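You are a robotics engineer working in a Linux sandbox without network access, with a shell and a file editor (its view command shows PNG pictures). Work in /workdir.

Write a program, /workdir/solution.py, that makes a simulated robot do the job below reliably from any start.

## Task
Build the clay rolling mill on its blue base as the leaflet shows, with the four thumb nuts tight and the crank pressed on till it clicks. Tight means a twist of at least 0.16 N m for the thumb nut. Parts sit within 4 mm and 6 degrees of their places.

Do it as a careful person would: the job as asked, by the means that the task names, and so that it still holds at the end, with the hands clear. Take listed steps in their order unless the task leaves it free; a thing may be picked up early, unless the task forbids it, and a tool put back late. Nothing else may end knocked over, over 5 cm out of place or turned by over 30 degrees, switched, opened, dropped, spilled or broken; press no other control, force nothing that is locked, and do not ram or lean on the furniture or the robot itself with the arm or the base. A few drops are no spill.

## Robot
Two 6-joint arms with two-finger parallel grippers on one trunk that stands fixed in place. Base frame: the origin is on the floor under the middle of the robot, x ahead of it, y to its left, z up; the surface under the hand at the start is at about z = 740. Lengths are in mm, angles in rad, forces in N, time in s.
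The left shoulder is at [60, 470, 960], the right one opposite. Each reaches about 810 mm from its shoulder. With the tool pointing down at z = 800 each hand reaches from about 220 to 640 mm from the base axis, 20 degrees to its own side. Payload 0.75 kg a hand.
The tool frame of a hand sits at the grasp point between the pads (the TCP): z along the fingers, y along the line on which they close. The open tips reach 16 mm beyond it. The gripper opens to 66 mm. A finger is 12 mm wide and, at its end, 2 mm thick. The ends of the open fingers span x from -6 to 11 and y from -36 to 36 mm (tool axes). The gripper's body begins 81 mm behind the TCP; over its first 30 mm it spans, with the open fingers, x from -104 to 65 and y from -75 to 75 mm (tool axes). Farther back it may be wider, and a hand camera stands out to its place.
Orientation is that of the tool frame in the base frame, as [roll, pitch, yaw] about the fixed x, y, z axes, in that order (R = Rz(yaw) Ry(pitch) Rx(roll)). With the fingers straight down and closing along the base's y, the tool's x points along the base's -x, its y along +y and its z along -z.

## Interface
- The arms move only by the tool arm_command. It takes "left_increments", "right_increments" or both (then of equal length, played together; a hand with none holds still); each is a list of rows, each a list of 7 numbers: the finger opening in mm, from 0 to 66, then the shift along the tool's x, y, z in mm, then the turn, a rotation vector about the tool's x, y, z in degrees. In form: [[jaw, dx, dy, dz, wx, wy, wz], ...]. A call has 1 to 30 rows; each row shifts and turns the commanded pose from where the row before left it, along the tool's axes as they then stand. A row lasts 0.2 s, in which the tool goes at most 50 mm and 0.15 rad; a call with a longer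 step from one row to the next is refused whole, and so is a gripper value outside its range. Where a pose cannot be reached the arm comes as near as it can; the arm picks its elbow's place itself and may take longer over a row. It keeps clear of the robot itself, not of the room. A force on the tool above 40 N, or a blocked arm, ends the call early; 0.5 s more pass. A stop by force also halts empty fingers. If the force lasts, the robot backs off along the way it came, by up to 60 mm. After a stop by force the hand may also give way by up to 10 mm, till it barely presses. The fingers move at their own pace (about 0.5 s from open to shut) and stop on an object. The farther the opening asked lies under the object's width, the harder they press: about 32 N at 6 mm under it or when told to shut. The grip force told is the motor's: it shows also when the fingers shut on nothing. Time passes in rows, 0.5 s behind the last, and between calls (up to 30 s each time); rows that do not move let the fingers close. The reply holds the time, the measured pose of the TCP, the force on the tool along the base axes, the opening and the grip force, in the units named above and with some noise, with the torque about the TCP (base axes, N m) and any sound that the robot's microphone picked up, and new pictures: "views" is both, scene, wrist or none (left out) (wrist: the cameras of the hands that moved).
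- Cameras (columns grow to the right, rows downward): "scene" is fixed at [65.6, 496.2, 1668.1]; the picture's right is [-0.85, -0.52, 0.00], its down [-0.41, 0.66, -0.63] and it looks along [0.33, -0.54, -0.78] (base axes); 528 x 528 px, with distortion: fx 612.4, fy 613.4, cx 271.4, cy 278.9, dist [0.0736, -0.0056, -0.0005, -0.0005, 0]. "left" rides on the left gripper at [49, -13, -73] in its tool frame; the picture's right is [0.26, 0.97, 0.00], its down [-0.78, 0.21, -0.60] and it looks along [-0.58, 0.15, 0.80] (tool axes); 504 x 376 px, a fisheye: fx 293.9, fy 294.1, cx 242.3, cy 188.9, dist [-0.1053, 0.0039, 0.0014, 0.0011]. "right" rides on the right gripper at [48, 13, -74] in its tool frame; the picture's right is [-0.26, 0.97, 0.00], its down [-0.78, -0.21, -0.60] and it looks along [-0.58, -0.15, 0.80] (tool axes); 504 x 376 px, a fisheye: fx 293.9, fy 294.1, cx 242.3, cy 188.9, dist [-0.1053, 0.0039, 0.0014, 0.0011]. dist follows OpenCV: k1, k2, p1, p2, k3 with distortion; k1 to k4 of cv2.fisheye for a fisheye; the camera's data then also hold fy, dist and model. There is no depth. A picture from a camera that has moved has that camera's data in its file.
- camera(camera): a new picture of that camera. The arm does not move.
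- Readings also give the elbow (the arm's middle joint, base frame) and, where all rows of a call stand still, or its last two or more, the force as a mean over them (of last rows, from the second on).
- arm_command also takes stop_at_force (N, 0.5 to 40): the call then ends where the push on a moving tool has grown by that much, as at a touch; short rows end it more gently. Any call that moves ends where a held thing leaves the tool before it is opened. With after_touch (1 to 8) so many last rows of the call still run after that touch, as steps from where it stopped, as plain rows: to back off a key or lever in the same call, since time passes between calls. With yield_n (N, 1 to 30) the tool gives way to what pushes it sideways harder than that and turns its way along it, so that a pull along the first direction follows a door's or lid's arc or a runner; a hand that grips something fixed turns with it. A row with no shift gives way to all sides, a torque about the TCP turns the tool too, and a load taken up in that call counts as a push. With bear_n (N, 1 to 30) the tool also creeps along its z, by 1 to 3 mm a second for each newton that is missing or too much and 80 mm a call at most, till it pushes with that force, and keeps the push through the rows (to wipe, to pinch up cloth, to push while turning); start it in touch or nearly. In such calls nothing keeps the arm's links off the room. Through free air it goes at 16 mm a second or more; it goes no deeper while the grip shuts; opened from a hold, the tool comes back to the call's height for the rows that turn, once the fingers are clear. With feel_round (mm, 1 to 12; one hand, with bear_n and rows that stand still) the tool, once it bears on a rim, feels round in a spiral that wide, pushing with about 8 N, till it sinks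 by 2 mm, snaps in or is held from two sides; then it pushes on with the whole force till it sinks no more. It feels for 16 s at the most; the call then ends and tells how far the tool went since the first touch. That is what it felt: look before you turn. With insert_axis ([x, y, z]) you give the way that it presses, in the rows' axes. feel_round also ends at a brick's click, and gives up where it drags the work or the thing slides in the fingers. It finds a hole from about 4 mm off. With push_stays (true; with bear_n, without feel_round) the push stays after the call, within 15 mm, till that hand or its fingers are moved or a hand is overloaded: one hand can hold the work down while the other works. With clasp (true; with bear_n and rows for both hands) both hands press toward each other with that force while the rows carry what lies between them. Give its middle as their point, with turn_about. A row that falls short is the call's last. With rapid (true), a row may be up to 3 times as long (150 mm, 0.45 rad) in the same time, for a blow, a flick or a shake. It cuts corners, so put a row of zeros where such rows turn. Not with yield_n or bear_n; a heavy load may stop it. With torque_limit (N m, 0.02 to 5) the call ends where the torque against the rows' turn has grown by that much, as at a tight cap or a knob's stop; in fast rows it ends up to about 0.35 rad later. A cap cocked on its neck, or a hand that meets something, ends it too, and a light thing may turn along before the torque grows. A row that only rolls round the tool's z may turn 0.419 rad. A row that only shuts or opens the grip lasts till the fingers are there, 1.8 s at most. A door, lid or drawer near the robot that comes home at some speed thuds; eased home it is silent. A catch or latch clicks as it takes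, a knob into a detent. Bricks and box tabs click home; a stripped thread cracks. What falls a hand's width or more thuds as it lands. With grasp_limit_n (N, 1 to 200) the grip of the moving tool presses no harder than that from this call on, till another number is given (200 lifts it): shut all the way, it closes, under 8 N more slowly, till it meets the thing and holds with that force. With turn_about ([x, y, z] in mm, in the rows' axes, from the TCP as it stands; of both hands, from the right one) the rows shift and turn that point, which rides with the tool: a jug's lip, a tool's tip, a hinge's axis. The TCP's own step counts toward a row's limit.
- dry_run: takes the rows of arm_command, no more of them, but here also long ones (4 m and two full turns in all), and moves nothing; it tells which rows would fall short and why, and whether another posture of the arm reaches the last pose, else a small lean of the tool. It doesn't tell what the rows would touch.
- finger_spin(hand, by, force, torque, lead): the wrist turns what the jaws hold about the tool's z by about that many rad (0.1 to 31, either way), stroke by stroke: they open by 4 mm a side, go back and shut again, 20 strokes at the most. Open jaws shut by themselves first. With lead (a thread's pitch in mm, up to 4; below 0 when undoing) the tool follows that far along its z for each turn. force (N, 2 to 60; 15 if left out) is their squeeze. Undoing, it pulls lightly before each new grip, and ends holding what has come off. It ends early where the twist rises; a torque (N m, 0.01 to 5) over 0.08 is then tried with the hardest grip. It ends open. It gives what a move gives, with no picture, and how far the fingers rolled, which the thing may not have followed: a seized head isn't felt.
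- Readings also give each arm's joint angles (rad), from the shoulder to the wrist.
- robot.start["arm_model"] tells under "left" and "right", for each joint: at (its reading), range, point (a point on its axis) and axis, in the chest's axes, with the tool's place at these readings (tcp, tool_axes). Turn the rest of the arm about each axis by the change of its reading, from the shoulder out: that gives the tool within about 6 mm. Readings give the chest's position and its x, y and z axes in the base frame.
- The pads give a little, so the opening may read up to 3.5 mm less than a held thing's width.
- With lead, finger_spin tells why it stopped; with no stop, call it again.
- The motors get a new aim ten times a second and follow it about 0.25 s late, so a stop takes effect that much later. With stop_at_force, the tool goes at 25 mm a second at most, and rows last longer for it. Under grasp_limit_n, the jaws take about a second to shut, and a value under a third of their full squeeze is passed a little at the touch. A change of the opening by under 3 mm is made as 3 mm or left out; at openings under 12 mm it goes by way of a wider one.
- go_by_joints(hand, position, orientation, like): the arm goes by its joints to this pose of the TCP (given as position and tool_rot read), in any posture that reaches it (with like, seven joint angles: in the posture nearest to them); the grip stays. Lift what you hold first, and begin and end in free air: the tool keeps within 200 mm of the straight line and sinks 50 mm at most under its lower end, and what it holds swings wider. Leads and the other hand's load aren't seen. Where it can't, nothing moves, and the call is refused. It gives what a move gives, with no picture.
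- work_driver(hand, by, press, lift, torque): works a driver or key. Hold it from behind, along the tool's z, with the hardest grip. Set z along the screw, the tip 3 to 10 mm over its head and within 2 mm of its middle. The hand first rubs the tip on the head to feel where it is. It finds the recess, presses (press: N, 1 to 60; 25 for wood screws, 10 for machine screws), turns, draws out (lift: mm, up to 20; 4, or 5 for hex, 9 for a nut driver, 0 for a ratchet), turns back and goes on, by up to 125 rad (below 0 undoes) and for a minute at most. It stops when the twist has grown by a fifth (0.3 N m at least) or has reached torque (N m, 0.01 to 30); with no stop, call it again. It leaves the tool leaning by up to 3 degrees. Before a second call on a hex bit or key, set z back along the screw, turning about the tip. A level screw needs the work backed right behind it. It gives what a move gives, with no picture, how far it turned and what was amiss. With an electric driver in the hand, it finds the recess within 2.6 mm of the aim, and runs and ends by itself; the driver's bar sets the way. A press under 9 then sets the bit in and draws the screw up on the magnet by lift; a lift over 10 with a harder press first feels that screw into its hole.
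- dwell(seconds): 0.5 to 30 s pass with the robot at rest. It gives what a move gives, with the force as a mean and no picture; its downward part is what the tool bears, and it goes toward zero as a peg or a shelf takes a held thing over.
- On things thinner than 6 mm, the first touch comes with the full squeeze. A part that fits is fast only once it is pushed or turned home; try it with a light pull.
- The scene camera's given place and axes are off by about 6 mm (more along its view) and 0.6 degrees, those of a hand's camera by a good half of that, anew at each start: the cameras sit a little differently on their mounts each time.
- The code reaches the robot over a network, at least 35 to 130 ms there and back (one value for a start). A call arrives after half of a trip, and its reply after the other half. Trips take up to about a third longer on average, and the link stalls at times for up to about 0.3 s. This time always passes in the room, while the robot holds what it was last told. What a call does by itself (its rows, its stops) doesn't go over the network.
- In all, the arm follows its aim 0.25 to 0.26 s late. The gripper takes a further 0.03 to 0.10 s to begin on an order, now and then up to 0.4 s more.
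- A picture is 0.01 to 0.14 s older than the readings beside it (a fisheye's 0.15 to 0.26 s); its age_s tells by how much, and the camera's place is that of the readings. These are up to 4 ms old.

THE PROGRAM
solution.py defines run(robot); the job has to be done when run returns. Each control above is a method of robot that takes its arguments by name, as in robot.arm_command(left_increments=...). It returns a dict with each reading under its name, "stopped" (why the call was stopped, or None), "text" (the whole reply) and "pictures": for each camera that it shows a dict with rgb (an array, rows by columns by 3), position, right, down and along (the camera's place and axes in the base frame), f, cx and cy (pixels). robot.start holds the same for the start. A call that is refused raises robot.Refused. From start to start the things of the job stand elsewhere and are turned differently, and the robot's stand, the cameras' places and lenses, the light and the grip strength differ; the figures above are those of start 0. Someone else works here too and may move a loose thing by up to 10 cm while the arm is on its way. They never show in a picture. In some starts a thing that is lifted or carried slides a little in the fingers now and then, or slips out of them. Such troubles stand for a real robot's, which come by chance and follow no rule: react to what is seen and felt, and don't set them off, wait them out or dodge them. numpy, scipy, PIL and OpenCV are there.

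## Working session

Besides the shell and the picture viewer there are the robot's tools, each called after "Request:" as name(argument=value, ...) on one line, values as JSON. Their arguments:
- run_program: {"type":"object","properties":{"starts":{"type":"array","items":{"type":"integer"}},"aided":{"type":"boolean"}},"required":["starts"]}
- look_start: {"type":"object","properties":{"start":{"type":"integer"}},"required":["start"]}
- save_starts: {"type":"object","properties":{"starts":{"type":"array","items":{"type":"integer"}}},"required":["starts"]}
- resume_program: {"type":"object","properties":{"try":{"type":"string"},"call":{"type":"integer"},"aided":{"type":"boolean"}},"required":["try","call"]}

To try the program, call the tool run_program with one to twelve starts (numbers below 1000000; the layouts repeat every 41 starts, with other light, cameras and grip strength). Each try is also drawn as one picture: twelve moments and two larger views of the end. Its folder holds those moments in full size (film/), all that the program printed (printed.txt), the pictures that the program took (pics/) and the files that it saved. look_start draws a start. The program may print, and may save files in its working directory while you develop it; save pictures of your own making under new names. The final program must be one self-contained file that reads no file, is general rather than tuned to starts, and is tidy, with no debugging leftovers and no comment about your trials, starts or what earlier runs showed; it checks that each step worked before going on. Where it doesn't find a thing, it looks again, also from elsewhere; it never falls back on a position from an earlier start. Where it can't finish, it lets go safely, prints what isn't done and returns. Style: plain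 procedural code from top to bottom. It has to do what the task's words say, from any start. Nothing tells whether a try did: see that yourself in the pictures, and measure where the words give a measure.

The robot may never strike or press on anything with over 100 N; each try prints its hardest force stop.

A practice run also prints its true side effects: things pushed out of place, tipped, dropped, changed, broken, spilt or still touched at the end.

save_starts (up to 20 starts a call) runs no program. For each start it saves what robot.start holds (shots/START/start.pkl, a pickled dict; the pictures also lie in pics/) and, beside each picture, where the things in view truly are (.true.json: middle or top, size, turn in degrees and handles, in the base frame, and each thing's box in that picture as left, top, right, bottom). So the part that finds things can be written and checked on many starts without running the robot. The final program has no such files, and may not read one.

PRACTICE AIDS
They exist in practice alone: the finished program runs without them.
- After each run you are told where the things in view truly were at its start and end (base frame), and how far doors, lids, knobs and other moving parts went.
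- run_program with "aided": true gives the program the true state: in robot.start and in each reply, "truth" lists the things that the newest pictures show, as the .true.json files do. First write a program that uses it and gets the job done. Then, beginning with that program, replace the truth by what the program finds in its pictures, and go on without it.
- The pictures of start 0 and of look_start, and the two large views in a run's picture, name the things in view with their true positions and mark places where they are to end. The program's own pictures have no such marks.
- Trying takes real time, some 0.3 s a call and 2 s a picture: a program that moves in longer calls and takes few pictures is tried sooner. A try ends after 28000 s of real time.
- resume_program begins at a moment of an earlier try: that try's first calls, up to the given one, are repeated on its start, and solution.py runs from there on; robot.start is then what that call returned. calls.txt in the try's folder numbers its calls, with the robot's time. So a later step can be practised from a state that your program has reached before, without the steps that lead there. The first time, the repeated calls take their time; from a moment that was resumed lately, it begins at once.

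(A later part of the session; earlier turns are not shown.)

```bash
cd /workdir && cat dev/src/f_plan.py
```

```text
# ---------------------------------------------------------------- planning grips and paths

EASY_REACH, FULL_REACH, TRUNK = 530.0, 594.0, 160.0
JOINT_MARGIN = np.array([0.3, 0.022, 0.07, 0.13, 0.17, 0.05])
HAND = [box((-28, 28), (-77, 77), (-125, -81)), box((-32, 32), (-32, 32), (-235, -125)),
        box((-106, -28), (-25, 25), (-140, -87)), box((28, 66), (-26, 26), (-100, -70)),
        box((-28, -8), (-35, 35), (-81, -72)), box((8, 28), (-35, 35), (-81, -72))]
HAND_CORNERS = np.vstack([list(product(*zip(s.a, s.b))) for s in HAND])
# Fingers that come in askew turn a block into line as they close. These are such turns, each with its cost.
STRAIGHT = [(np.zeros(3), 0)]
ASKEW = sorted(((np.array([a, 0, b]) * DEG, abs(a) / 5 + abs(b) / 4)
                for a, b in product((0, 12, -12, 24, -24), (0, 22, -22))), key=lambda tilt: tilt[1])


def make_holds(points, width, leans, closes_along_x=False, tilts=STRAIGHT):
    """Ways to hold a thing, as tool frames in its own frame, with the lean about the closing line."""
    base = pointing((0, 0, 0), 90.0 * closes_along_x)
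    return [Record(tool=shift(p) @ base @ spin(-Y * lean * DEG), width=width, lean=lean, tilts=tilts,
                   cost=cost + abs(lean) / 20 + (lean / 35) ** 2) for p, cost in points for lean in leans]


def equip_kinds():
    """Gives each kind its holds, and the turns that leave it alike."""
    leans, half_turn = (0, 10, -10, 20, -20, 30, -30, 40, -40, 50), [np.eye(4), spin(Z * np.pi)]
    for kind in KINDS:
        kind.alike = half_turn
    for kind in (BEARING, SPACER, CAP):
        top = kind.solids[0].b[2]
        kind.holds = make_holds([((x, 0, top + up), abs(x) / 8 + abs(up + 4) / 12)
                                 for x, up in ((0, -4), (0, 1), (-15, -2), (15, -2), (-30, -2))], 20, leans, tilts=ASKEW)
    for kind in (IDLER, DRIVER):
        kind.holds = make_holds([((0, 0, 8), 0), ((0, 0, 12), 1), ((0, -14, 11), 1.5), ((0, 14, 11), 1.5)], 32, leans, True)
        kind.holds += [Record(**{**vars(h), "tool": spin(Z * np.pi) @ h.tool}) for h in kind.holds]
        kind.alike = [spin(Y * a * DEG) for a in (0, 12, -12, 24, -24)]
    IDLER.alike = IDLER.alike + [spin(Z * np.pi) @ S for S in IDLER.alike]
    BOARD.holds = make_holds([((0, y, 65.5), abs(y) / 20) for y in (0, -25, 25)], 52, leans, True)
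    BOARD.holds += make_holds([((0, s * 48.2, 70), 2.5) for s in PAIR], 52, leans, True)
    BOARD.holds += make_holds([((x, s * 48.2, 74), 3 + abs(x) / 8) for s in PAIR for x in (0, -17, 17)], 7.7, leans)
    NUT.holds = make_holds([((0, 0, 20.5), 0)], 25, (0,))
    for lean in (10, 20, 30, 38, 46, 53):
        NUT.holds += make_holds([(apply(pointing(Z * 12, 0, lean), (-3.5, 0, -9 - lean / 20)), 0)], 25, (lean,))
    NUT.alike = [spin(Z * a * DEG) for a in range(0, 360, 15)]
    CRANK.holds = []
    for lean, side in product((-30, -20, -10, 0, 10), PAIR):
        tip = pointing((21 + 0.12 * lean, -20, 2), 90 - 90 * side, side * lean)
        CRANK.holds += [Record(tool=tip @ shift((-3.8, 0, -17)), width=7.5, lean=lean, tilts=STRAIGHT,
                               cost=2 - 2 * side + (lean + 30) / 7)]
    CRANK.alike = [np.eye(4)]


def hand_corners(T, gap):
    return apply(T, np.vstack([[(x, s * (gap / 2 + 2), 17) for x in (-2, 9) for s in PAIR], HAND_CORNERS]))


def over_table(corners):
    return min(corners[:4, 2].min() - TABLE + 2, corners[4:, 2].min() - TABLE - 8)


def add_stance(kind, turned, then, width, pinches):
    """Adds a way of lying toppled, turned by these degrees, with the stance that follows on the way up.

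    A pinch is a point for the pads' middle and the bearing toward which the fingers lean for that step.
    """
    def suits(stance, hold):
        return max(over_table(hand_corners(shift(Z * TABLE) @ stance.pose @ S @ hold.tool, width)) for S in kind.alike) > 2

    T = spin(np.multiply(turned, DEG))
    stance = Record(pose=shift(-Z * apply(T, kind.cloud)[:, 2].min()) @ T, period=2 * np.pi, then=then, holds=[])
    for (p, bearing), lean in product(pinches, (1, -1, 20, -20, 30, -30, 40, -40, 50, -50, 60)):
        tool = pointing(apply(stance.pose, p), bearing + 180 * (lean < 0), lean) @ shift((-3.5, 0, -9))
        tool[2, 3] += max(0, 2.5 - hand_corners(tool, width)[:4, 2].min())
        hold = Record(tool=inverse(stance.pose) @ tool, width=width, lean=lean, tilts=STRAIGHT, cost=abs(lean) / 40)
        stance.holds += [hold] * bool(suits(stance, hold))
    stance.onward = [hold for hold in stance.holds if suits(then, hold)]
    kind.stances.append(stance)
    return stance


def equip_stances():
    """Gives each kind the ways in which it can lie, first the one in which it is laid out."""
    for kind in KINDS[1:]:
        kind.stances = [Record(pose=shift(Z * z), period=kind.period, then=None, holds=kind.holds, onward=kind.holds)
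                        for z in ((kind.lies, 16) if kind in (IDLER, DRIVER) else (kind.lies,))]
        kind.standing = kind.stances[-1]
    for kind in (BEARING, SPACER, CAP):
        top = kind.solids[0].b[2]
        end = add_stance(kind, (0, 90, 0), kind.standing, 20, [((-24, 0, top - 9), 180)])
        add_stance(kind, (90, 0, 0), end, top, [((-14, 2, top / 2), 0), ((14, 2, top / 2), 180)])
        if kind is not SPACER:
            add_stance(kind, (180, 0, 0), end, 20, [((-24, 0, 9), 0)])
    add_stance(BOARD, (0, 71.4, 0), BOARD.standing, 7.7, [((-15, s * 48.2, 65.5), 180) for s in PAIR])
    end = add_stance(BOARD, (65.3, 0, 0), BOARD.standing, 52, [((0, 48.2, 60), 90), ((0, 20, 55), 90)])
    add_stance(BOARD, (180, 0, 0), end, 19, [((0, 18, 14), 90)])
    side = add_stance(NUT, (0, 90, 0), NUT.standing, 25, [(Z * 12, 180)])
    add_stance(NUT, (0, 53, 0), NUT.standing, 25, [(Z * 12, 180)])
    add_stance(NUT, (0, 180, 0), side, 25, [(Z * 12, 180)])


equip_kinds()
equip_stances()


def strain(arm, T, grace=0.0):
    """How awkward a pose is for an arm; infinite where it cannot get there."""
    far = reach(arm, T)
    if far > FULL_REACH + 2 * grace:
        return np.inf
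    q = joints_of(arm, T)
    if far > FULL_REACH - 12 or q[1] > JOINT_HIGH[1] - 0.08:
        q = joints_for(arm, T)
    room = (np.minimum(q - JOINT_LOW, JOINT_HIGH - q) - JOINT_MARGIN).min()
    return np.inf if room < 0 else (max(0, far - EASY_REACH) / 28) ** 2 + max(0, 1 - room / 0.3) * 2 + abs(q[5]) / 4


def cloud_of(things):
    return np.vstack([np.zeros((0, 3))] + [apply(place_of(t), t.kind.cloud) for t in things])


def obstacles(job, *leave_out):
    return cloud_of([t for t in job.things if not any(t is o for o in leave_out) and not in_hand(t)])


def in_hand(thing):
    return thing.carrier is not None and thing.carrier.kind is None


def hand_distance(Q, gap):
    """Distance of points, given in the tool frame, from the hand."""
    x, y, back = Q[:, 0] - 3, np.abs(Q[:, 1]) - gap / 2, 17 - Q[:, 2]
    width = np.maximum(-x - np.minimum(5 + 0.36 * back, 31), x - np.minimum(6.5 + 0.27 * back, 24))
    out = np.c_[0.95 * width, np.maximum(-y, 0.92 * (y - np.minimum(2.2 + 0.43 * back, 26))), np.abs(back - 49) - 49]
    finger = np.linalg.norm(np.maximum(out, 0), axis=1) + np.minimum(out.max(1), 0)
    return np.minimum(finger, distance(HAND, Q))


def clearance(job, T, gap, cloud, load=None):
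    """How far the hand at T, and the thing that it holds, keep from table, trunk, leaflet and the points."""
    corners = hand_corners(T, gap)
    low, high = corners.min(0) - 30, corners.max(0) + 30
    room = min(over_table(corners), corners[:, 0].min() - TRUNK + 10)
    facing = corners[np.abs(corners[:, 1] - job.leaflet[1]) < 230]
    if len(facing):
        room = min(room, (job.leaflet[0] + 0.3 * (facing[:, 2] - TABLE) - facing[:, 0]).min())
    near = cloud[((cloud > low) & (cloud < high)).all(1)]
    if len(near):
        room = min(room, hand_distance(apply(inverse(T), near), gap).min())
    if load is not None:
        carried = T @ load.pose
        near = cloud[np.linalg.norm(cloud - apply(carried, load.kind.middle), axis=1) < load.kind.radius + 30]
        room = min(room, apply(carried, load.kind.cloud)[:, 2].min() - TABLE,
                   distance(load.kind.solids, apply(inverse(carried), near)).min(initial=30))
    return room


def crowding(room):
    return np.inf if room < 1.0 else 2 * max(0, 1 - room / 5) ** 2


def backed(T, by):
    return T @ shift(-Z * by)


def way_to_take(job, arm, kind, T, hold, cloud):
    """The best tool pose for taking a thing at T with this hold."""
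    best = Record(cost=np.inf)
    for tilt, extra in hold.tilts:
        if extra >= best.cost:
            break
        tools = [(spin(tilt, apply(S @ hold.tool, 10 * Z)) @ S @ hold.tool, S) for S in kind.alike]
        options = [(strain(arm, T @ tool) + extra + norm(S[:2, 2]), tool, S) for tool, S in tools]
        for cost, tool, S in sorted(options, key=lambda o: o[0]):
            for rank, spare in enumerate((17, 28, 38) if extra else (14, 9)):
                if cost + rank < best.cost and joints_of(arm, backed(T @ tool, 65))[2] < JOINT_HIGH[2] - 0.03:
                    jaw = min(66, hold.width + spare)
                    total = cost + rank + crowding(min(clearance(job, backed(T @ tool, by), jaw, cloud) for by in (0, 20, 45)))
                    if total < best.cost:
                        best = Record(cost=total, arm=arm, hold=hold, jaw=jaw, tool=tool, held=inverse(S @ hold.tool))
    return best


def way_to_put(job, arm, goals, tool, width, cloud, drops=(0,), rise=25, grace=0.0):
    """The best of the goal poses for a thing that is held with the tool at `tool` in its frame."""
    best = Record(cost=np.inf)
    for cost, k in sorted((strain(arm, shift(Z * rise) @ T @ tool, grace) + extra, k) for k, (T, extra) in enumerate(goals)):
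        T = goals[k][0]
        for drop in drops:
            if cost + drop / 8 < best.cost:
                room = grace + min(clearance(job, shift(Z * (drop + up)) @ T @ tool, width + 4, cloud) for up in (0, rise / 2))
                if cost + drop / 8 + crowding(room) < best.cost:
                    best = Record(cost=cost + drop / 8 + crowding(room), goal=T, drop=drop)
    return best


def alike_goals(kind, T):
    return [(T @ S, norm(S[:2, 2])) for S in kind.alike]


def way_to_fit(job, arm, seat, site, tool, width, cloud, grace=0.0):
    """The best way of bringing a held thing to its seat on a mill at `site`."""
    kind, T = seat.kind, site @ seat.pose
    lean = np.arccos(min(1, -tool[2, 2])) / DEG
    if kind is NUT and lean > 5 or kind is BOARD and width < 20:
        return Record(cost=np.inf)
    if kind is CRANK:
        # With its arm raised and the fingers leaning toward the gap between the nuts, there is most room for them.
        raised = (11.5 if tool[0, 0] < 0 else 15) * DEG - np.arctan2(tool[0, 2], -tool[2, 2])
        goals = [(shift(-8 * T[:3, 1]) @ T @ spin(-Y * raised), 0)]
        way = way_to_put(job, arm, goals, tool, width, cloud, grace=grace + 4, rise=0)
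        return Record(cost=way.cost, goal=T @ spin(-Y * raised), drop=0)
    drops = (0, 4, 8, 12, 15) if kind in (BEARING, SPACER, CAP) else (0,)
    rise = 20 if kind is NUT else 0.6 * (TABLE + STUD_TOP - T[2, 3])
    return way_to_put(job, arm, alike_goals(kind, T), tool, width, cloud, drops, rise, grace)


def fitting_holds(job, seat, site, cloud):
    """The holds with which an arm could bring a part to this seat, best first."""
    ways = [(hold.cost + way_to_fit(job, arm, seat, site, hold.tool, hold.width, cloud).cost, arm, hold)
            for arm in job.arms for hold in seat.kind.holds if abs(hold.lean) <= (20 if seat.entry > 20 else 30)]
    if min(w[0] for w in ways) == np.inf:
        raise Trouble(f"no hand reaches the place of the {seat.kind.name}")
    return sorted((w for w in ways if w[0] < np.inf), key=lambda w: w[0])


def direct_way(job, kind, T, fitting, cloud):
    """The best way of taking a thing at T that also suits its seat."""
    best = Record(cost=np.inf)
    cloud = np.vstack([cloud, apply(T, kind.cloud)])
    for cost, arm, hold in fitting:
        if cost < best.cost:
            way = way_to_take(job, arm, kind, T, hold, cloud)
            way.cost += cost
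            best = way if way.cost < best.cost else best
    return best


def find_bounds(job):
    """The table's near edge and the foot of the leaflet, from the map of the bare table."""
    x, y = (GRID[:, :2] - spot(job.base)[:2]).T
    rows = np.unique(GRID[:, 0])
    bare = np.array([job.bare[m].sum() / max(1, job.watched[m].sum()) for m in (
        (GRID[:, 0] == row) & (np.abs(y) < 170) for row in rows)]) > 0.6
    behind = rows[~bare & (rows > spot(job.base)[0] + 130)]
    job.edge = rows[bare].min() - 5
    job.leaflet = behind.min(initial=rows[-1]) - 5, spot(job.base)[1]


def bare_table(job):
    """A map of how far each place is from anything but the bare table."""
    bare = (job.bare >= 1) & (job.bare >= 0.6 * job.watched)
    bare = cv2.morphologyEx(np.pad(bare.reshape(65, -1), 1).astype(np.uint8), cv2.MORPH_CLOSE, np.ones((3, 3)))
    bare[[0, -1]], bare[:, [0, -1]] = 0, 0
    return 10 * cv2.distanceTransform(bare, cv2.DIST_L2, 5)[1:-1, 1:-1].ravel() - 5


def grid_index(P):
    cell = np.clip(np.round((P[:, :2] - GRID[0, :2]) / 10).astype(int), 0, (64, 120))
    return cell[:, 0] * 121 + cell[:, 1]


def free_table(job, cloud):
    """A map of how far each place is from all these points and from the edges of the bare table."""
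    free = np.ones(len(GRID), np.uint8)
    free[grid_index(cloud)] = 0
    return np.minimum(10 * cv2.distanceTransform(free.reshape(65, -1), cv2.DIST_L2, 5).ravel() - 5, bare_table(job))


def ways_to_take(job, thing, holds, *leave_out):
    """The best way of taking a thing for each arm and each lean."""
    cloud = obstacles(job, *leave_out)
    ways = [way_to_take(job, arm, thing.kind, place_of(thing), hold, cloud) for arm in job.arms for hold in holds]
    best = {}
    for way in sorted((w for w in ways if w.cost < np.inf), key=lambda w: w.cost + w.hold.cost):
        best.setdefault((way.arm.name, way.hold.lean), way)
    return list(best.values())


def way_round(job, thing, takes, stance, onward, keep_clear, later):
    """One of the takes and a free place for the thing in this stance, where an onward hold can take it among `later`."""
    kind, cloud = thing.kind, obstacles(job, thing)
    free, options = free_table(job, np.vstack([cloud, keep_clear])), []
    places = (free > 22) & (np.round(GRID[:, :2] / 10) % 2 == 0).all(1) & (np.abs(GRID[:, 1]) < 470)
    for p, yaw in product(GRID[places] if takes else (), np.arange(0, stance.period, 30 * DEG)):
        T = frame(turn(Z * yaw), p) @ stance.pose
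        room = free[grid_index(apply(T, kind.cloud[::9]))].min()
        second = min(c + least_strain(arm, kind, T, hold) for c, arm, hold in onward[:4]) if room >= 14 else np.inf
        if second < np.inf:
            extra = 3 * max(0, 1 - room / 35) + norm(p - spot(thing)) / 300
            options += [(w.cost + w.hold.cost + least_strain(w.arm, kind, T, w.hold) + second + extra, extra, w, T)
                        for w in takes[:8]]
    best = Record(cost=np.inf)
    for bound, extra, way, T in sorted(options, key=lambda o: o[0])[:400]:
        if bound >= best.cost - 0.5:
            break
        put = way_to_put(job, way.arm, alike_goals(kind, T), way.hold.tool, way.hold.width + 6, cloud)
        if put.cost < np.inf:
            cost = way.cost + way.hold.cost + put.cost + extra + direct_way(job, kind, T, onward[:6], later).cost
            best = Record(cost=cost, thing=thing, take=way, goal=put.goal) if cost < best.cost else best
    return best


def least_strain(arm, kind, T, hold):
    if norm(T[:3, 3] - arm.shoulder) > FULL_REACH + 60 + 3 * abs(hold.lean):
        return np.inf
    return min(strain(arm, T @ S @ hold.tool) for S in kind.alike[::1 + (kind is NUT)])


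def within_reach(arm, T, limit=FULL_REACH):
    wrist = T[:3, 3] - arm.links[2] * T[:3, 2] - arm.shoulder
    allowed = np.sqrt(max(0, limit ** 2 - wrist[2] ** 2))
    return shift(-unit(wrist * [1, 1, 0]) * max(0, norm(wrist[:2]) - allowed)) @ T


def column(arm, T, heights):
    """Joint readings at these heights over T: plumb above it as far as the arm reaches."""
    limit = max(FULL_REACH, reach(arm, T))
    return joints_along(arm, [T] + [within_reach(arm, shift(Z * (z - T[2, 3])) @ T, limit) for z in heights])[1:]


def path_to(job, arm, T):
    """A joint path to T that rises as far as needed to pass over everything. A load is kept as low as that allows."""
    def room(q):
        return clearance(job, true_pose(arm, q), arm.jaw, cloud, arm.held)

    here, cloud, last = true_pose(arm), obstacles(job), joints_for(arm, T)
    mm, swing, direct = apart(here, T)[0], np.abs(last - arm.joints).max(), straight(arm, here, T)
    if swing < 0.5 and mm < 120 and min(map(room, direct)) > min(12, room(arm.joints) - 0.5, room(last) - 0.5):
        return direct
    floor = (max if arm.held is None else min)(here[2, 3], T[2, 3])
    heights, count = np.arange(floor, max(floor, 1000) + 15, 15), int(max(mm / 12, swing / 0.06)) + 2
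    levels = np.linspace(column(arm, here, heights), column(arm, T, heights), count, axis=1)
    needed = np.array([next((k + 1 for k in reversed(range(len(heights) - 1)) if room(levels[k, j]) < 15), 0)
                       for j in range(count)])
    needed[[0, -1]] = np.maximum(needed[[0, -1]], (np.array([here[2, 3], T[2, 3]]) - floor) // 15)
    steps = np.arange(count)
    chosen = (needed - 2 * np.maximum(0, np.abs(steps - steps[:, None]) - 2)).max(1).clip(0, len(heights) - 1)
    up, down = (column(arm, end, np.linspace(end[2, 3], heights[chosen[k]], 12)) for end, k in ((here, 0), (T, -1)))
    return up + list(levels[chosen, steps]) + down[::-1]
```

```bash
cd /workdir && cat dev/src/g_order.py dev/src/h_hands.py
```

```text
# ---------------------------------------------------------------- planning the build

def make_seat(kind, p, entry, out=Z):
    """entry: how far from its seat, in the direction `out`, a part first meets what guides it there."""
    return Record(kind=kind, pose=shift(p), entry=entry, out=out, part=None, fitting=None,
                  doubtful=False, tight=False, done=False)


def make_seats():
    """The parts' places on the base, in the order of the leaflet."""
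    def blocks(kind, z):
        return [make_seat(kind, (0, s * STUD_Y, z), STUD_TOP - z) for s in (1, -1)]

    return [*blocks(BEARING, PLATE), make_seat(IDLER, (0, 0, 46), 16),
            *(make_seat(BOARD, (s * POCKET_X, 0, 8), 8) for s in (1, -1)),
            *blocks(SPACER, 46), make_seat(DRIVER, (0, 0, 83), 16), *blocks(CAP, 83),
            *(make_seat(NUT, (t * STUD_X, s * STUD_Y, 113), 13) for s in (1, -1) for t in (1, -1)),
            make_seat(CRANK, (0, -81, 83), 17, -Y)]


def wanted(job, kind):
    return sum(seat.kind is kind and seat.part is None for seat in job.seats)


def loose(job, kind):
    """The parts of a kind that still lie on the table, from left to right."""
    return sorted([t for t in of_kind(job, kind) if t.carrier is None][:wanted(job, kind)], key=lambda t: -spot(t)[1])


def all_there(job, kind):
    return len(loose(job, kind)) == wanted(job, kind)


def pairs(job):
    """Each empty seat with the loose part that is meant for it."""
    waiting = {kind.name: loose(job, kind) for kind in KINDS}
    return [(seat, waiting[seat.kind.name].pop(0)) for seat in job.seats if seat.part is None and waiting[seat.kind.name]]


def mill_cloud(job, T, seat):
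    """The mill on a base at T, as it stands when a seat's turn comes."""
    earlier = job.seats[:[s is seat for s in job.seats].index(True)]
    return apply(T, np.vstack([BASE.cloud] + [apply(s.pose, s.kind.cloud) for s in earlier]))


def along(route):
    return [between(A, B, share) for A, B in zip(route, route[1:]) for share in np.linspace(0, 1, 9)]


def swept(route):
    """Points of the table that the base's plate passes over."""
    plate = np.array(list(product(np.linspace(-75, 75, 17), np.linspace(-90, 90, 19), [0])))
    return np.vstack([apply(T, plate) for T in along(route)])


def in_lane(thing, route):
    """Whether the base would come too near to a thing on its route."""
    P = apply(place_of(thing), thing.kind.cloud[::3])
    P[:, 2] = np.maximum(TABLE, P[:, 2] - 20)
    gaps = [distance(BASE.solids[:1], apply(inverse(T), P)).min() for T in along(route)]
    return min(gaps) < min(9, gaps[0] - 1)


def awkwardness(job, T):
    """How far the arms have to stretch to the studs and pockets of a base at T."""
    tools = [pointing(apply(T, (s * STUD_X, t * STUD_Y, STUD_TOP + 30))) for s in PAIR for t in PAIR]
    tools.append(pointing(apply(T, (POCKET_X - 25, 0, 80))))
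    return sum((max(0, min(reach(arm, tool) for arm in job.arms) - EASY_REACH) / 28) ** 2 for tool in tools)


def route_for_base(job):
    """Poses through which the base can slide to where the arms reach all of it easily."""
    here, options = upright(job.base), []
    nearest = min(max(job.edge + 82, 335), here[0, 3])
    for x, y in product(nearest + np.array([0, 10, 20]), range(-50, 51, 10)):
        goal = shift((x, y, TABLE))
        for route in ([here, goal], [here, shift((x, here[1, 3], TABLE)), goal]):
            kinds = [t.kind for t in job.things if t is not job.base and t.carrier is None and in_lane(t, route)]
            effort = sum(100 if kind in (REST, IDLER, DRIVER) else 1 for kind in kinds) + 0.3 * len(route)
            options.append((awkwardness(job, goal) + apart(here, goal)[0] / 80 + effort, route))
    return min(options, key=lambda o: o[0])[1]


def stud_hold(job, arm, route):
    """The best pose of the tool, in the base's frame, for drawing it by the near stud on the arm's side."""
    others, best = obstacles(job, job.base), (np.inf, None)
    for height, yaw, lean in product((55, 70, 85), (30, 45, 60, 75), (15, 22, 29, 36, 43)):
        tool = pointing((-STUD_X, arm.side * STUD_Y, height), -arm.side * yaw, lean)
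        cost = max(strain(arm, T @ tool) for T in route) + height / 20
        if cost < best[0] and (arm.side * apply(tool, HAND_CORNERS)[:, 1]).min() > 12:
            room = min(clearance(job, backed(T @ tool, by), 26, np.vstack([others, apply(T, BASE.cloud)]))
                       for T in (route[0], between(*route[:2], 0.5), *route[1:]) for by in (0, 20, 40))
            if cost + crowding(room - 2) < best[0]:
                best = cost + crowding(room - 2), tool
    return best[1]


def fitters_of(fitting):
    """The arms that can fit a part without much trouble."""
    return list({arm.name: arm for cost, arm, _ in fitting if cost < fitting[0][0] + 4}.values())


def for_arms(arms, holds):
    return sorted(((hold.cost, arm, hold) for arm in arms for hold in holds), key=lambda h: h[0])


def way_aside(job, thing, keep_clear):
    """A way of moving a thing, as it lies, to any place where the hands can go on with it."""
    stance = stance_of(thing)
    stance = stance if stance.then else thing.kind.standing
    return way_round(job, thing, ways_to_take(job, thing, stance.holds), stance, for_arms(job.arms, stance.onward),
                     keep_clear, obstacles(job, thing))


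def way_to_free(job, thing, keep_clear):
    """A way of moving aside a neighbour that keeps the hands from a thing."""
    for other in sorted(job.things, key=lambda t: norm(spot(t) - spot(thing)))[1:5]:
        if other.carrier is None and other.kind not in (BASE, REST, IDLER, DRIVER):
            for take in ways_to_take(job, thing, stance_of(thing).holds, other)[:1]:
                tool = place_of(thing) @ take.tool
                hand = apply(tool, np.array(list(product((-20, 20, 60), range(-70, 71, 20), range(-150, 20, 10)))))
                way = way_aside(job, other, np.vstack([keep_clear, hand]))
                if way.cost < np.inf:
                    return way
    return Record(cost=np.inf)


def way_to_raise(job, thing, keep_clear):
    """A way of turning a thing that has fallen over onto its next side; else a step toward that."""
    stance = stance_of(thing)
    way = way_round(job, thing, ways_to_take(job, thing, stance.onward), stance.then,
                    for_arms(job.arms, stance.then.onward), keep_clear, obstacles(job, thing))
    if way.cost == np.inf:
        way = way_aside(job, thing, keep_clear)
    return way if way.cost < np.inf else way_to_free(job, thing, keep_clear)


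def next_move(job, thing, fitting, mill, keep_clear):
    """Where to set a part down so that it can be fitted to the mill; else a step toward that."""
    if stance_of(thing).then:
        return way_to_raise(job, thing, keep_clear)
    kind, takes, fitters = thing.kind, ways_to_take(job, thing, thing.kind.holds), fitters_of(fitting)
    if not takes:
        return way_to_free(job, thing, keep_clear)
    later = np.vstack([obstacles(job, thing, job.base), mill])
    way = way_round(job, thing, takes, kind.standing, fitting, keep_clear, later)
    if way.cost == np.inf and not any(w.arm is arm for w in takes for arm in fitters):
        way = way_round(job, thing, takes, kind.standing, for_arms(fitters, kind.holds), GRID[:0], obstacles(job, thing))
    return way_aside(job, thing, keep_clear) if way.cost == np.inf and len(keep_clear) else way


def next_clearing(job, route):
    """The way of moving the next part that has to go before the base is drawn along its route."""
    for seat, thing in sorted(pairs(job), key=lambda pair: abs(spot(pair[1])[1] - route[-1][1, 3]) + spot(pair[1])[0]):
        mill = mill_cloud(job, route[-1], seat)
        seat.fitting = seat.fitting or fitting_holds(job, seat, route[-1], mill)
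        holds, cloud = for_arms(fitters_of(seat.fitting), thing.kind.holds), np.vstack([obstacles(job, job.base), mill])
        if thing.kind not in (IDLER, DRIVER) and thing.moves < 3 and (
                in_lane(thing, route) or direct_way(job, thing.kind, place_of(thing), holds, cloud).cost == np.inf):
            way = next_move(job, thing, seat.fitting, mill, swept(route))
            if way.cost < np.inf:
                return way
    return None


# ---------------------------------------------------------------- looking, taking and setting down

# Where the left hand looks from at first: place, bearing and lean. The right hand does the same, mirrored.
SURVEY = [((300, 70, 965), -15, 0), ((390, 120, 965), -50, 5), ((400, 210, 960), 0, -10), ((270, 220, 945), 10, -10),
          ((260, 420, 945), 0, -10), ((420, 420, 950), 0, -10), ((520, 320, 960), -25, -10), ((450, 150, 965), -100, 10),
          ((330, 120, 930), 40, 10)]
PARKED = ((230, 400, 1000), 0, 0)


def sided(arm, p, yaw, lean):
    return pointing(np.multiply(p, (1, arm.side, 1)), arm.side * yaw, lean)


def swing(job, arm, T):
    """Moves by the joints to a pose high over the table."""
    follow(job, arm, np.linspace(arm.joints, joints_of(arm, T), 8)[1:])


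def look(job, arm):
    """Takes a picture with a hand's camera and learns from it. A base that has been missed is sought all around."""
    rest(job, arm, views="wrist")
    view = study(job, arm, job.reply["pictures"][arm.name])
    if job.base.missed > 1:
        guesses = [shift((x, y, 0)) @ upright(job.base) @ spin(Z * a * DEG)
                   for x, y, a in product(range(-105, 106, 35), range(-105, 106, 35), (0, -16, 16)) if np.hypot(x, y) < 125]
        refit(job, view, arm, job.base, guesses, (12, 12, 0), (0, 0, 6))
    map_table(job, arm, view)
    return view


def park(job, arm):
    if apart(arm.read, sided(arm, *PARKED))[0] > 60:
        travel(job, arm, sided(arm, *PARKED), alone=False)


def travel(job, arm, T, alone=True):
    """Brings the tool to T over the top of everything, with the other hand out of the way."""
    for other in job.arms:
        if alone and other is not arm:
            park(job, other)
    realign(job, arm)
    for _ in range(3):
        if follow(job, arm, path_to(job, arm, T), 35 if arm.held is None else 25):
            return
    raise Trouble(f"the {arm.name} arm is held up")


def survey(job):
    """Looks over the whole table with both hands' cameras. Each further survey does so from a little higher up."""
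    replies, higher = [], shift(Z * 0.4 * min(job.looks, 100))
    for arm in job.arms:
        realign(job, arm)
    swing(job, job.arms[1], sided(job.arms[1], *PARKED))
    for arm in job.arms:
        for pose in SURVEY:
            swing(job, arm, higher @ sided(arm, *pose))
            rest(job, arm, views="wrist")
            replies.append((arm, job.reply))
        arm.mount = find_mount(arm, [reply["pictures"][arm.name] for _, reply in replies[-len(SURVEY):]])
        swing(job, arm, sided(arm, *PARKED))
    study_all(job, replies)
    note_reply(job, job.reply)
    if not of_kind(job, BASE):
        raise Trouble("the base is not in sight")
    job.base = of_kind(job, BASE)[0]
    if abs(heading(job.base.pose)) > np.pi / 2:
        put_on_table(job, job.base, job.base.pose @ spin(Z * np.pi), 2, 1)
    rollers = of_kind(job, IDLER)[:1] + of_kind(job, DRIVER)[:1]
    if len(rollers) == 2:
        middle = np.mean([spot(t) for t in rollers], 0)
        add_thing(job, REST, frame(upright(rollers[0])[:3, :3], [*middle[:2], TABLE]), 0, 0)
    find_bounds(job)
    return True


def just_seen(job, thing):
    return known(job, thing) and thing.seen_at == job.looks


def views_of(job, p, heights=(945,)):
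    """Poses from which a hand's camera shows a place and what lies around it, the lowest and easiest first."""
    views, cloud = [], obstacles(job)
    for arm, yaw in product(job.arms, range(-180, 180, 60)):
        for z in heights:
            T = within_reach(arm, pointing((*(p[:2] - 25 * turn(Z * yaw * DEG)[:2, 0]), z), yaw, -5))
            T = T if reach(arm, T) < FULL_REACH - 20 else shift(-20 * unit((p - arm.shoulder) * [1, 1, 0])) @ T
            cost = strain(arm, T) + norm(T[:2, 3] - p[:2]) / 15 + abs(yaw) / 60
            if cost < 20 and T[0, 3] > 200 and clearance(job, T, 66, cloud) > 20:
                views.append((cost + z / 20, arm, T))
                break
    return [view[1:] for view in sorted(views, key=lambda v: v[0])]


def look_from(job, arm, T):
    arm.jaw = 66.0
    travel(job, arm, T)
    return look(job, arm)


def examine(job, kind, p):
    """Looks from three sides, close by, at a place where a thing has turned up, may have fallen or gave trouble."""
    lowest = TABLE + min(2 * kind.radius, 110) + 30
    shots = []
    for arm, T in views_of(job, p, np.arange(lowest, 980, 25))[:3]:
        view = look_from(job, arm, T)
        shots.append((arm, job.reply, view))
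    if len(shots) > 1:
        find_fallen(job, kind, p, shots)


def look_for(job, kind, found, widely):
    """Looks around where a thing of this kind was last, then widely over the table, till found() holds."""
    views = views_of(job, job.last_place[kind.name])[:3] if kind.name in job.last_place and not found() else []
    views += [(arm, shift(Z * up) @ sided(arm, p, yaw + aside, lean))
              for up, aside in ((0, 0), (-35, 40)) for arm in job.arms for p, yaw, lean in SURVEY if widely]
    examined, patches = [], []
    while True:
        for p in [middle_of(t) for t in of_kind(job, kind) if t.doubtful] + ([] if found() else patches):
            if len(examined) < 6 and all(norm(p - q) > 35 for q in examined):
                examined.append(p)
                examine(job, kind, p)
        for thing in of_kind(job, kind):
            thing.doubtful = False
        if found() or not views:
            return found()
        view = look_from(job, *views.pop(0))
        patches = [] if kind is BASE else stray_places(job, view, kind)


def search(job, kind, found):
    if not look_for(job, kind, found, widely=True):
        raise Lost(f"no {kind.name} is in sight")


def find_base(job):
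    job.last_place[BASE.name] = spot(job.base)
    search(job, BASE, lambda: job.base.missed < 2)


def need_mill(job):
    """Makes sure that the last picture showed the base and the parts on it where they are expected, unless they were hidden."""
    mill = [t for t in job.things if job.base is t or job.base is t.carrier]
    if max(t.shown for t in mill) > 0.25 and sum(t.shown * (just_seen(job, t) - 0.12) for t in mill) < 0:
        job.base.missed += 2
        raise Trouble("the base is not where it was")


def on_mill(job, thing):
    return (np.abs(apply(inverse(place_of(job.base)), spot(thing))[:2]) < BASE.solids[0].b[:2]).all()


def take(job, thing, way):
    """Takes a thing from where it lies."""
    arm, planned, name = way.arm, place_of(thing), thing.kind.name
    arm.jaw, thing.doubtful = way.jaw, not on_mill(job, thing)
    for back in (65, 25):
        T = backed(place_of(thing) @ way.tool, back)
        if back > 25:
            travel(job, arm, T)
        else:
            glide(job, arm, T)
        look(job, arm)
        if not just_seen(job, thing) or max(apart(planned, place_of(thing)) / np.array([8, 60])) > 1:
            raise Trouble(f"the {name} is not where it was")
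    T = place_of(thing) @ way.tool
    settle(job, arm, backed(T, 25), 1.2, tries=4)
    glide(job, arm, shift(Z) @ T, 8)
    if settle(job, arm, T, 1.0, slack=(0.5, 0.5, 0.6), tries=6) > 4.5:
        glide(job, arm, backed(T, 65))
        raise Trouble(f"the fingers do not get round the {name}")
    off = to_step(inverse(true_pose(arm)) @ T) * [1, 0, 1, 0, 1, 0]
    grip(job, arm, 0)
    if not near_width(arm, way.hold.width):
        grip(job, arm, way.jaw)
        glide(job, arm, backed(T, 65))
        raise Trouble(f"the fingers missed the {name}")
    thing.lay, thing.doubtful = thing.lay if on_mill(job, thing) else place_of(thing), False
    thing.carrier, thing.pose, arm.held, arm.width = arm, from_step(off) @ way.held, thing, way.hold.width
    loosen_in_hand(job, arm, 1.5, 2, afresh=True)
    glide(job, arm, within_reach(arm, shift(Z * 22) @ T), 8)
    check_hand(job, arm)


def loosen_in_hand(job, arm, mm, degrees, afresh=False):
    """A held thing is centred by the pads, but may slide along them and swivel between them."""
    loosen(job, arm.held, (mm, 0.25 * afresh, mm), (0.6 * afresh, degrees, 0.8 * afresh), afresh, true_pose(arm))


def check_hand(job, arm):
    """Takes a look, and finds anew how the thing sits in the fingers."""
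    loosen_in_hand(job, arm, 0.4, 0.7)
    view = look(job, arm)
    slips = [shift((x, 0, z)) @ spin(Y * a * DEG, 12 * Z) for x, z, a in product((0, -6, 6), (0, -6, 6), (0, -12, 12))]
    refit(job, view, arm, arm.held, [S @ arm.held.pose for S in slips], (2.5, 0.2, 2.5), (0.5, 5, 0.5), true_pose(arm))


def let_go(job, arm, opening, back=45):
    """Opens the fingers without a jerk and draws them back."""
    thing, T = arm.held, true_pose(arm)
    grip(job, arm, opening)
    arm.held = None
    put_on_table(job, thing, T @ thing.pose, 2, 2)
    glide(job, arm, backed(true_pose(arm), back), 10)


def feed(job, arm, T, pace=6.0, extra=0.0):
    """Lowers the tool to T, or `extra` farther if it can. Tells how far it falls short."""
    glide(job, arm, shift(-Z * extra) @ T, pace)
    for _ in range(2):
        short = (true_pose(arm) - T)[2, 3]
        if short > 1:
            nudge(job, arm, correction(arm, shift(Z * max(0, short - 5)) @ T, np.zeros(3), (0.5, 0.5, 0.5))[0])
    return (true_pose(arm) - T)[2, 3]


def set_down(job, arm, goal):
    """Stands the held thing on the table. Any place but the one it came from has to be still free."""
    thing, anew = arm.held, goal is not arm.held.lay
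    goals = [(T, extra + abs(a) / 4) for a in (0, 12, -12)
             for T, extra in alike_goals(thing.kind, spin(Z * a * DEG, goal[:3, 3]) @ goal)]
    way = way_to_put(job, arm, goals, inverse(thing.pose), arm.width + 6, obstacles(job), grace=2.5)
    goal = way.goal if way.cost < np.inf else goal
    travel(job, arm, within_reach(arm, shift(Z * 20) @ goal @ inverse(thing.pose)))
    check_hand(job, arm)
    if anew and distance(thing.kind.solids, apply(inverse(goal), obstacles(job))).min() < 2:
        raise Trouble(f"there is no room for the {thing.kind.name}")
    T = goal @ inverse(thing.pose)
    settle(job, arm, shift(Z * 12) @ T, 2, tries=3)
    if feed(job, arm, T, extra=1.5) > 6 and anew:
        raise Trouble(f"the {thing.kind.name} does not come down on the table")
    let_go(job, arm, arm.width + 10)
    put_on_table(job, thing, frame(goal[:3, :3], [*spot(thing)[:2], goal[2, 3]]), 2, 3)
    look(job, arm)


def move_part(job, way):
    way.thing.moves += 1
    take(job, way.thing, way.take)
    set_down(job, way.take.arm, way.goal)


def empty_hands(job):
    """Puts back whatever a hand still holds."""
    for arm in job.arms:
        if arm.held is not None:
            set_down(job, arm, arm.held.lay)
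```

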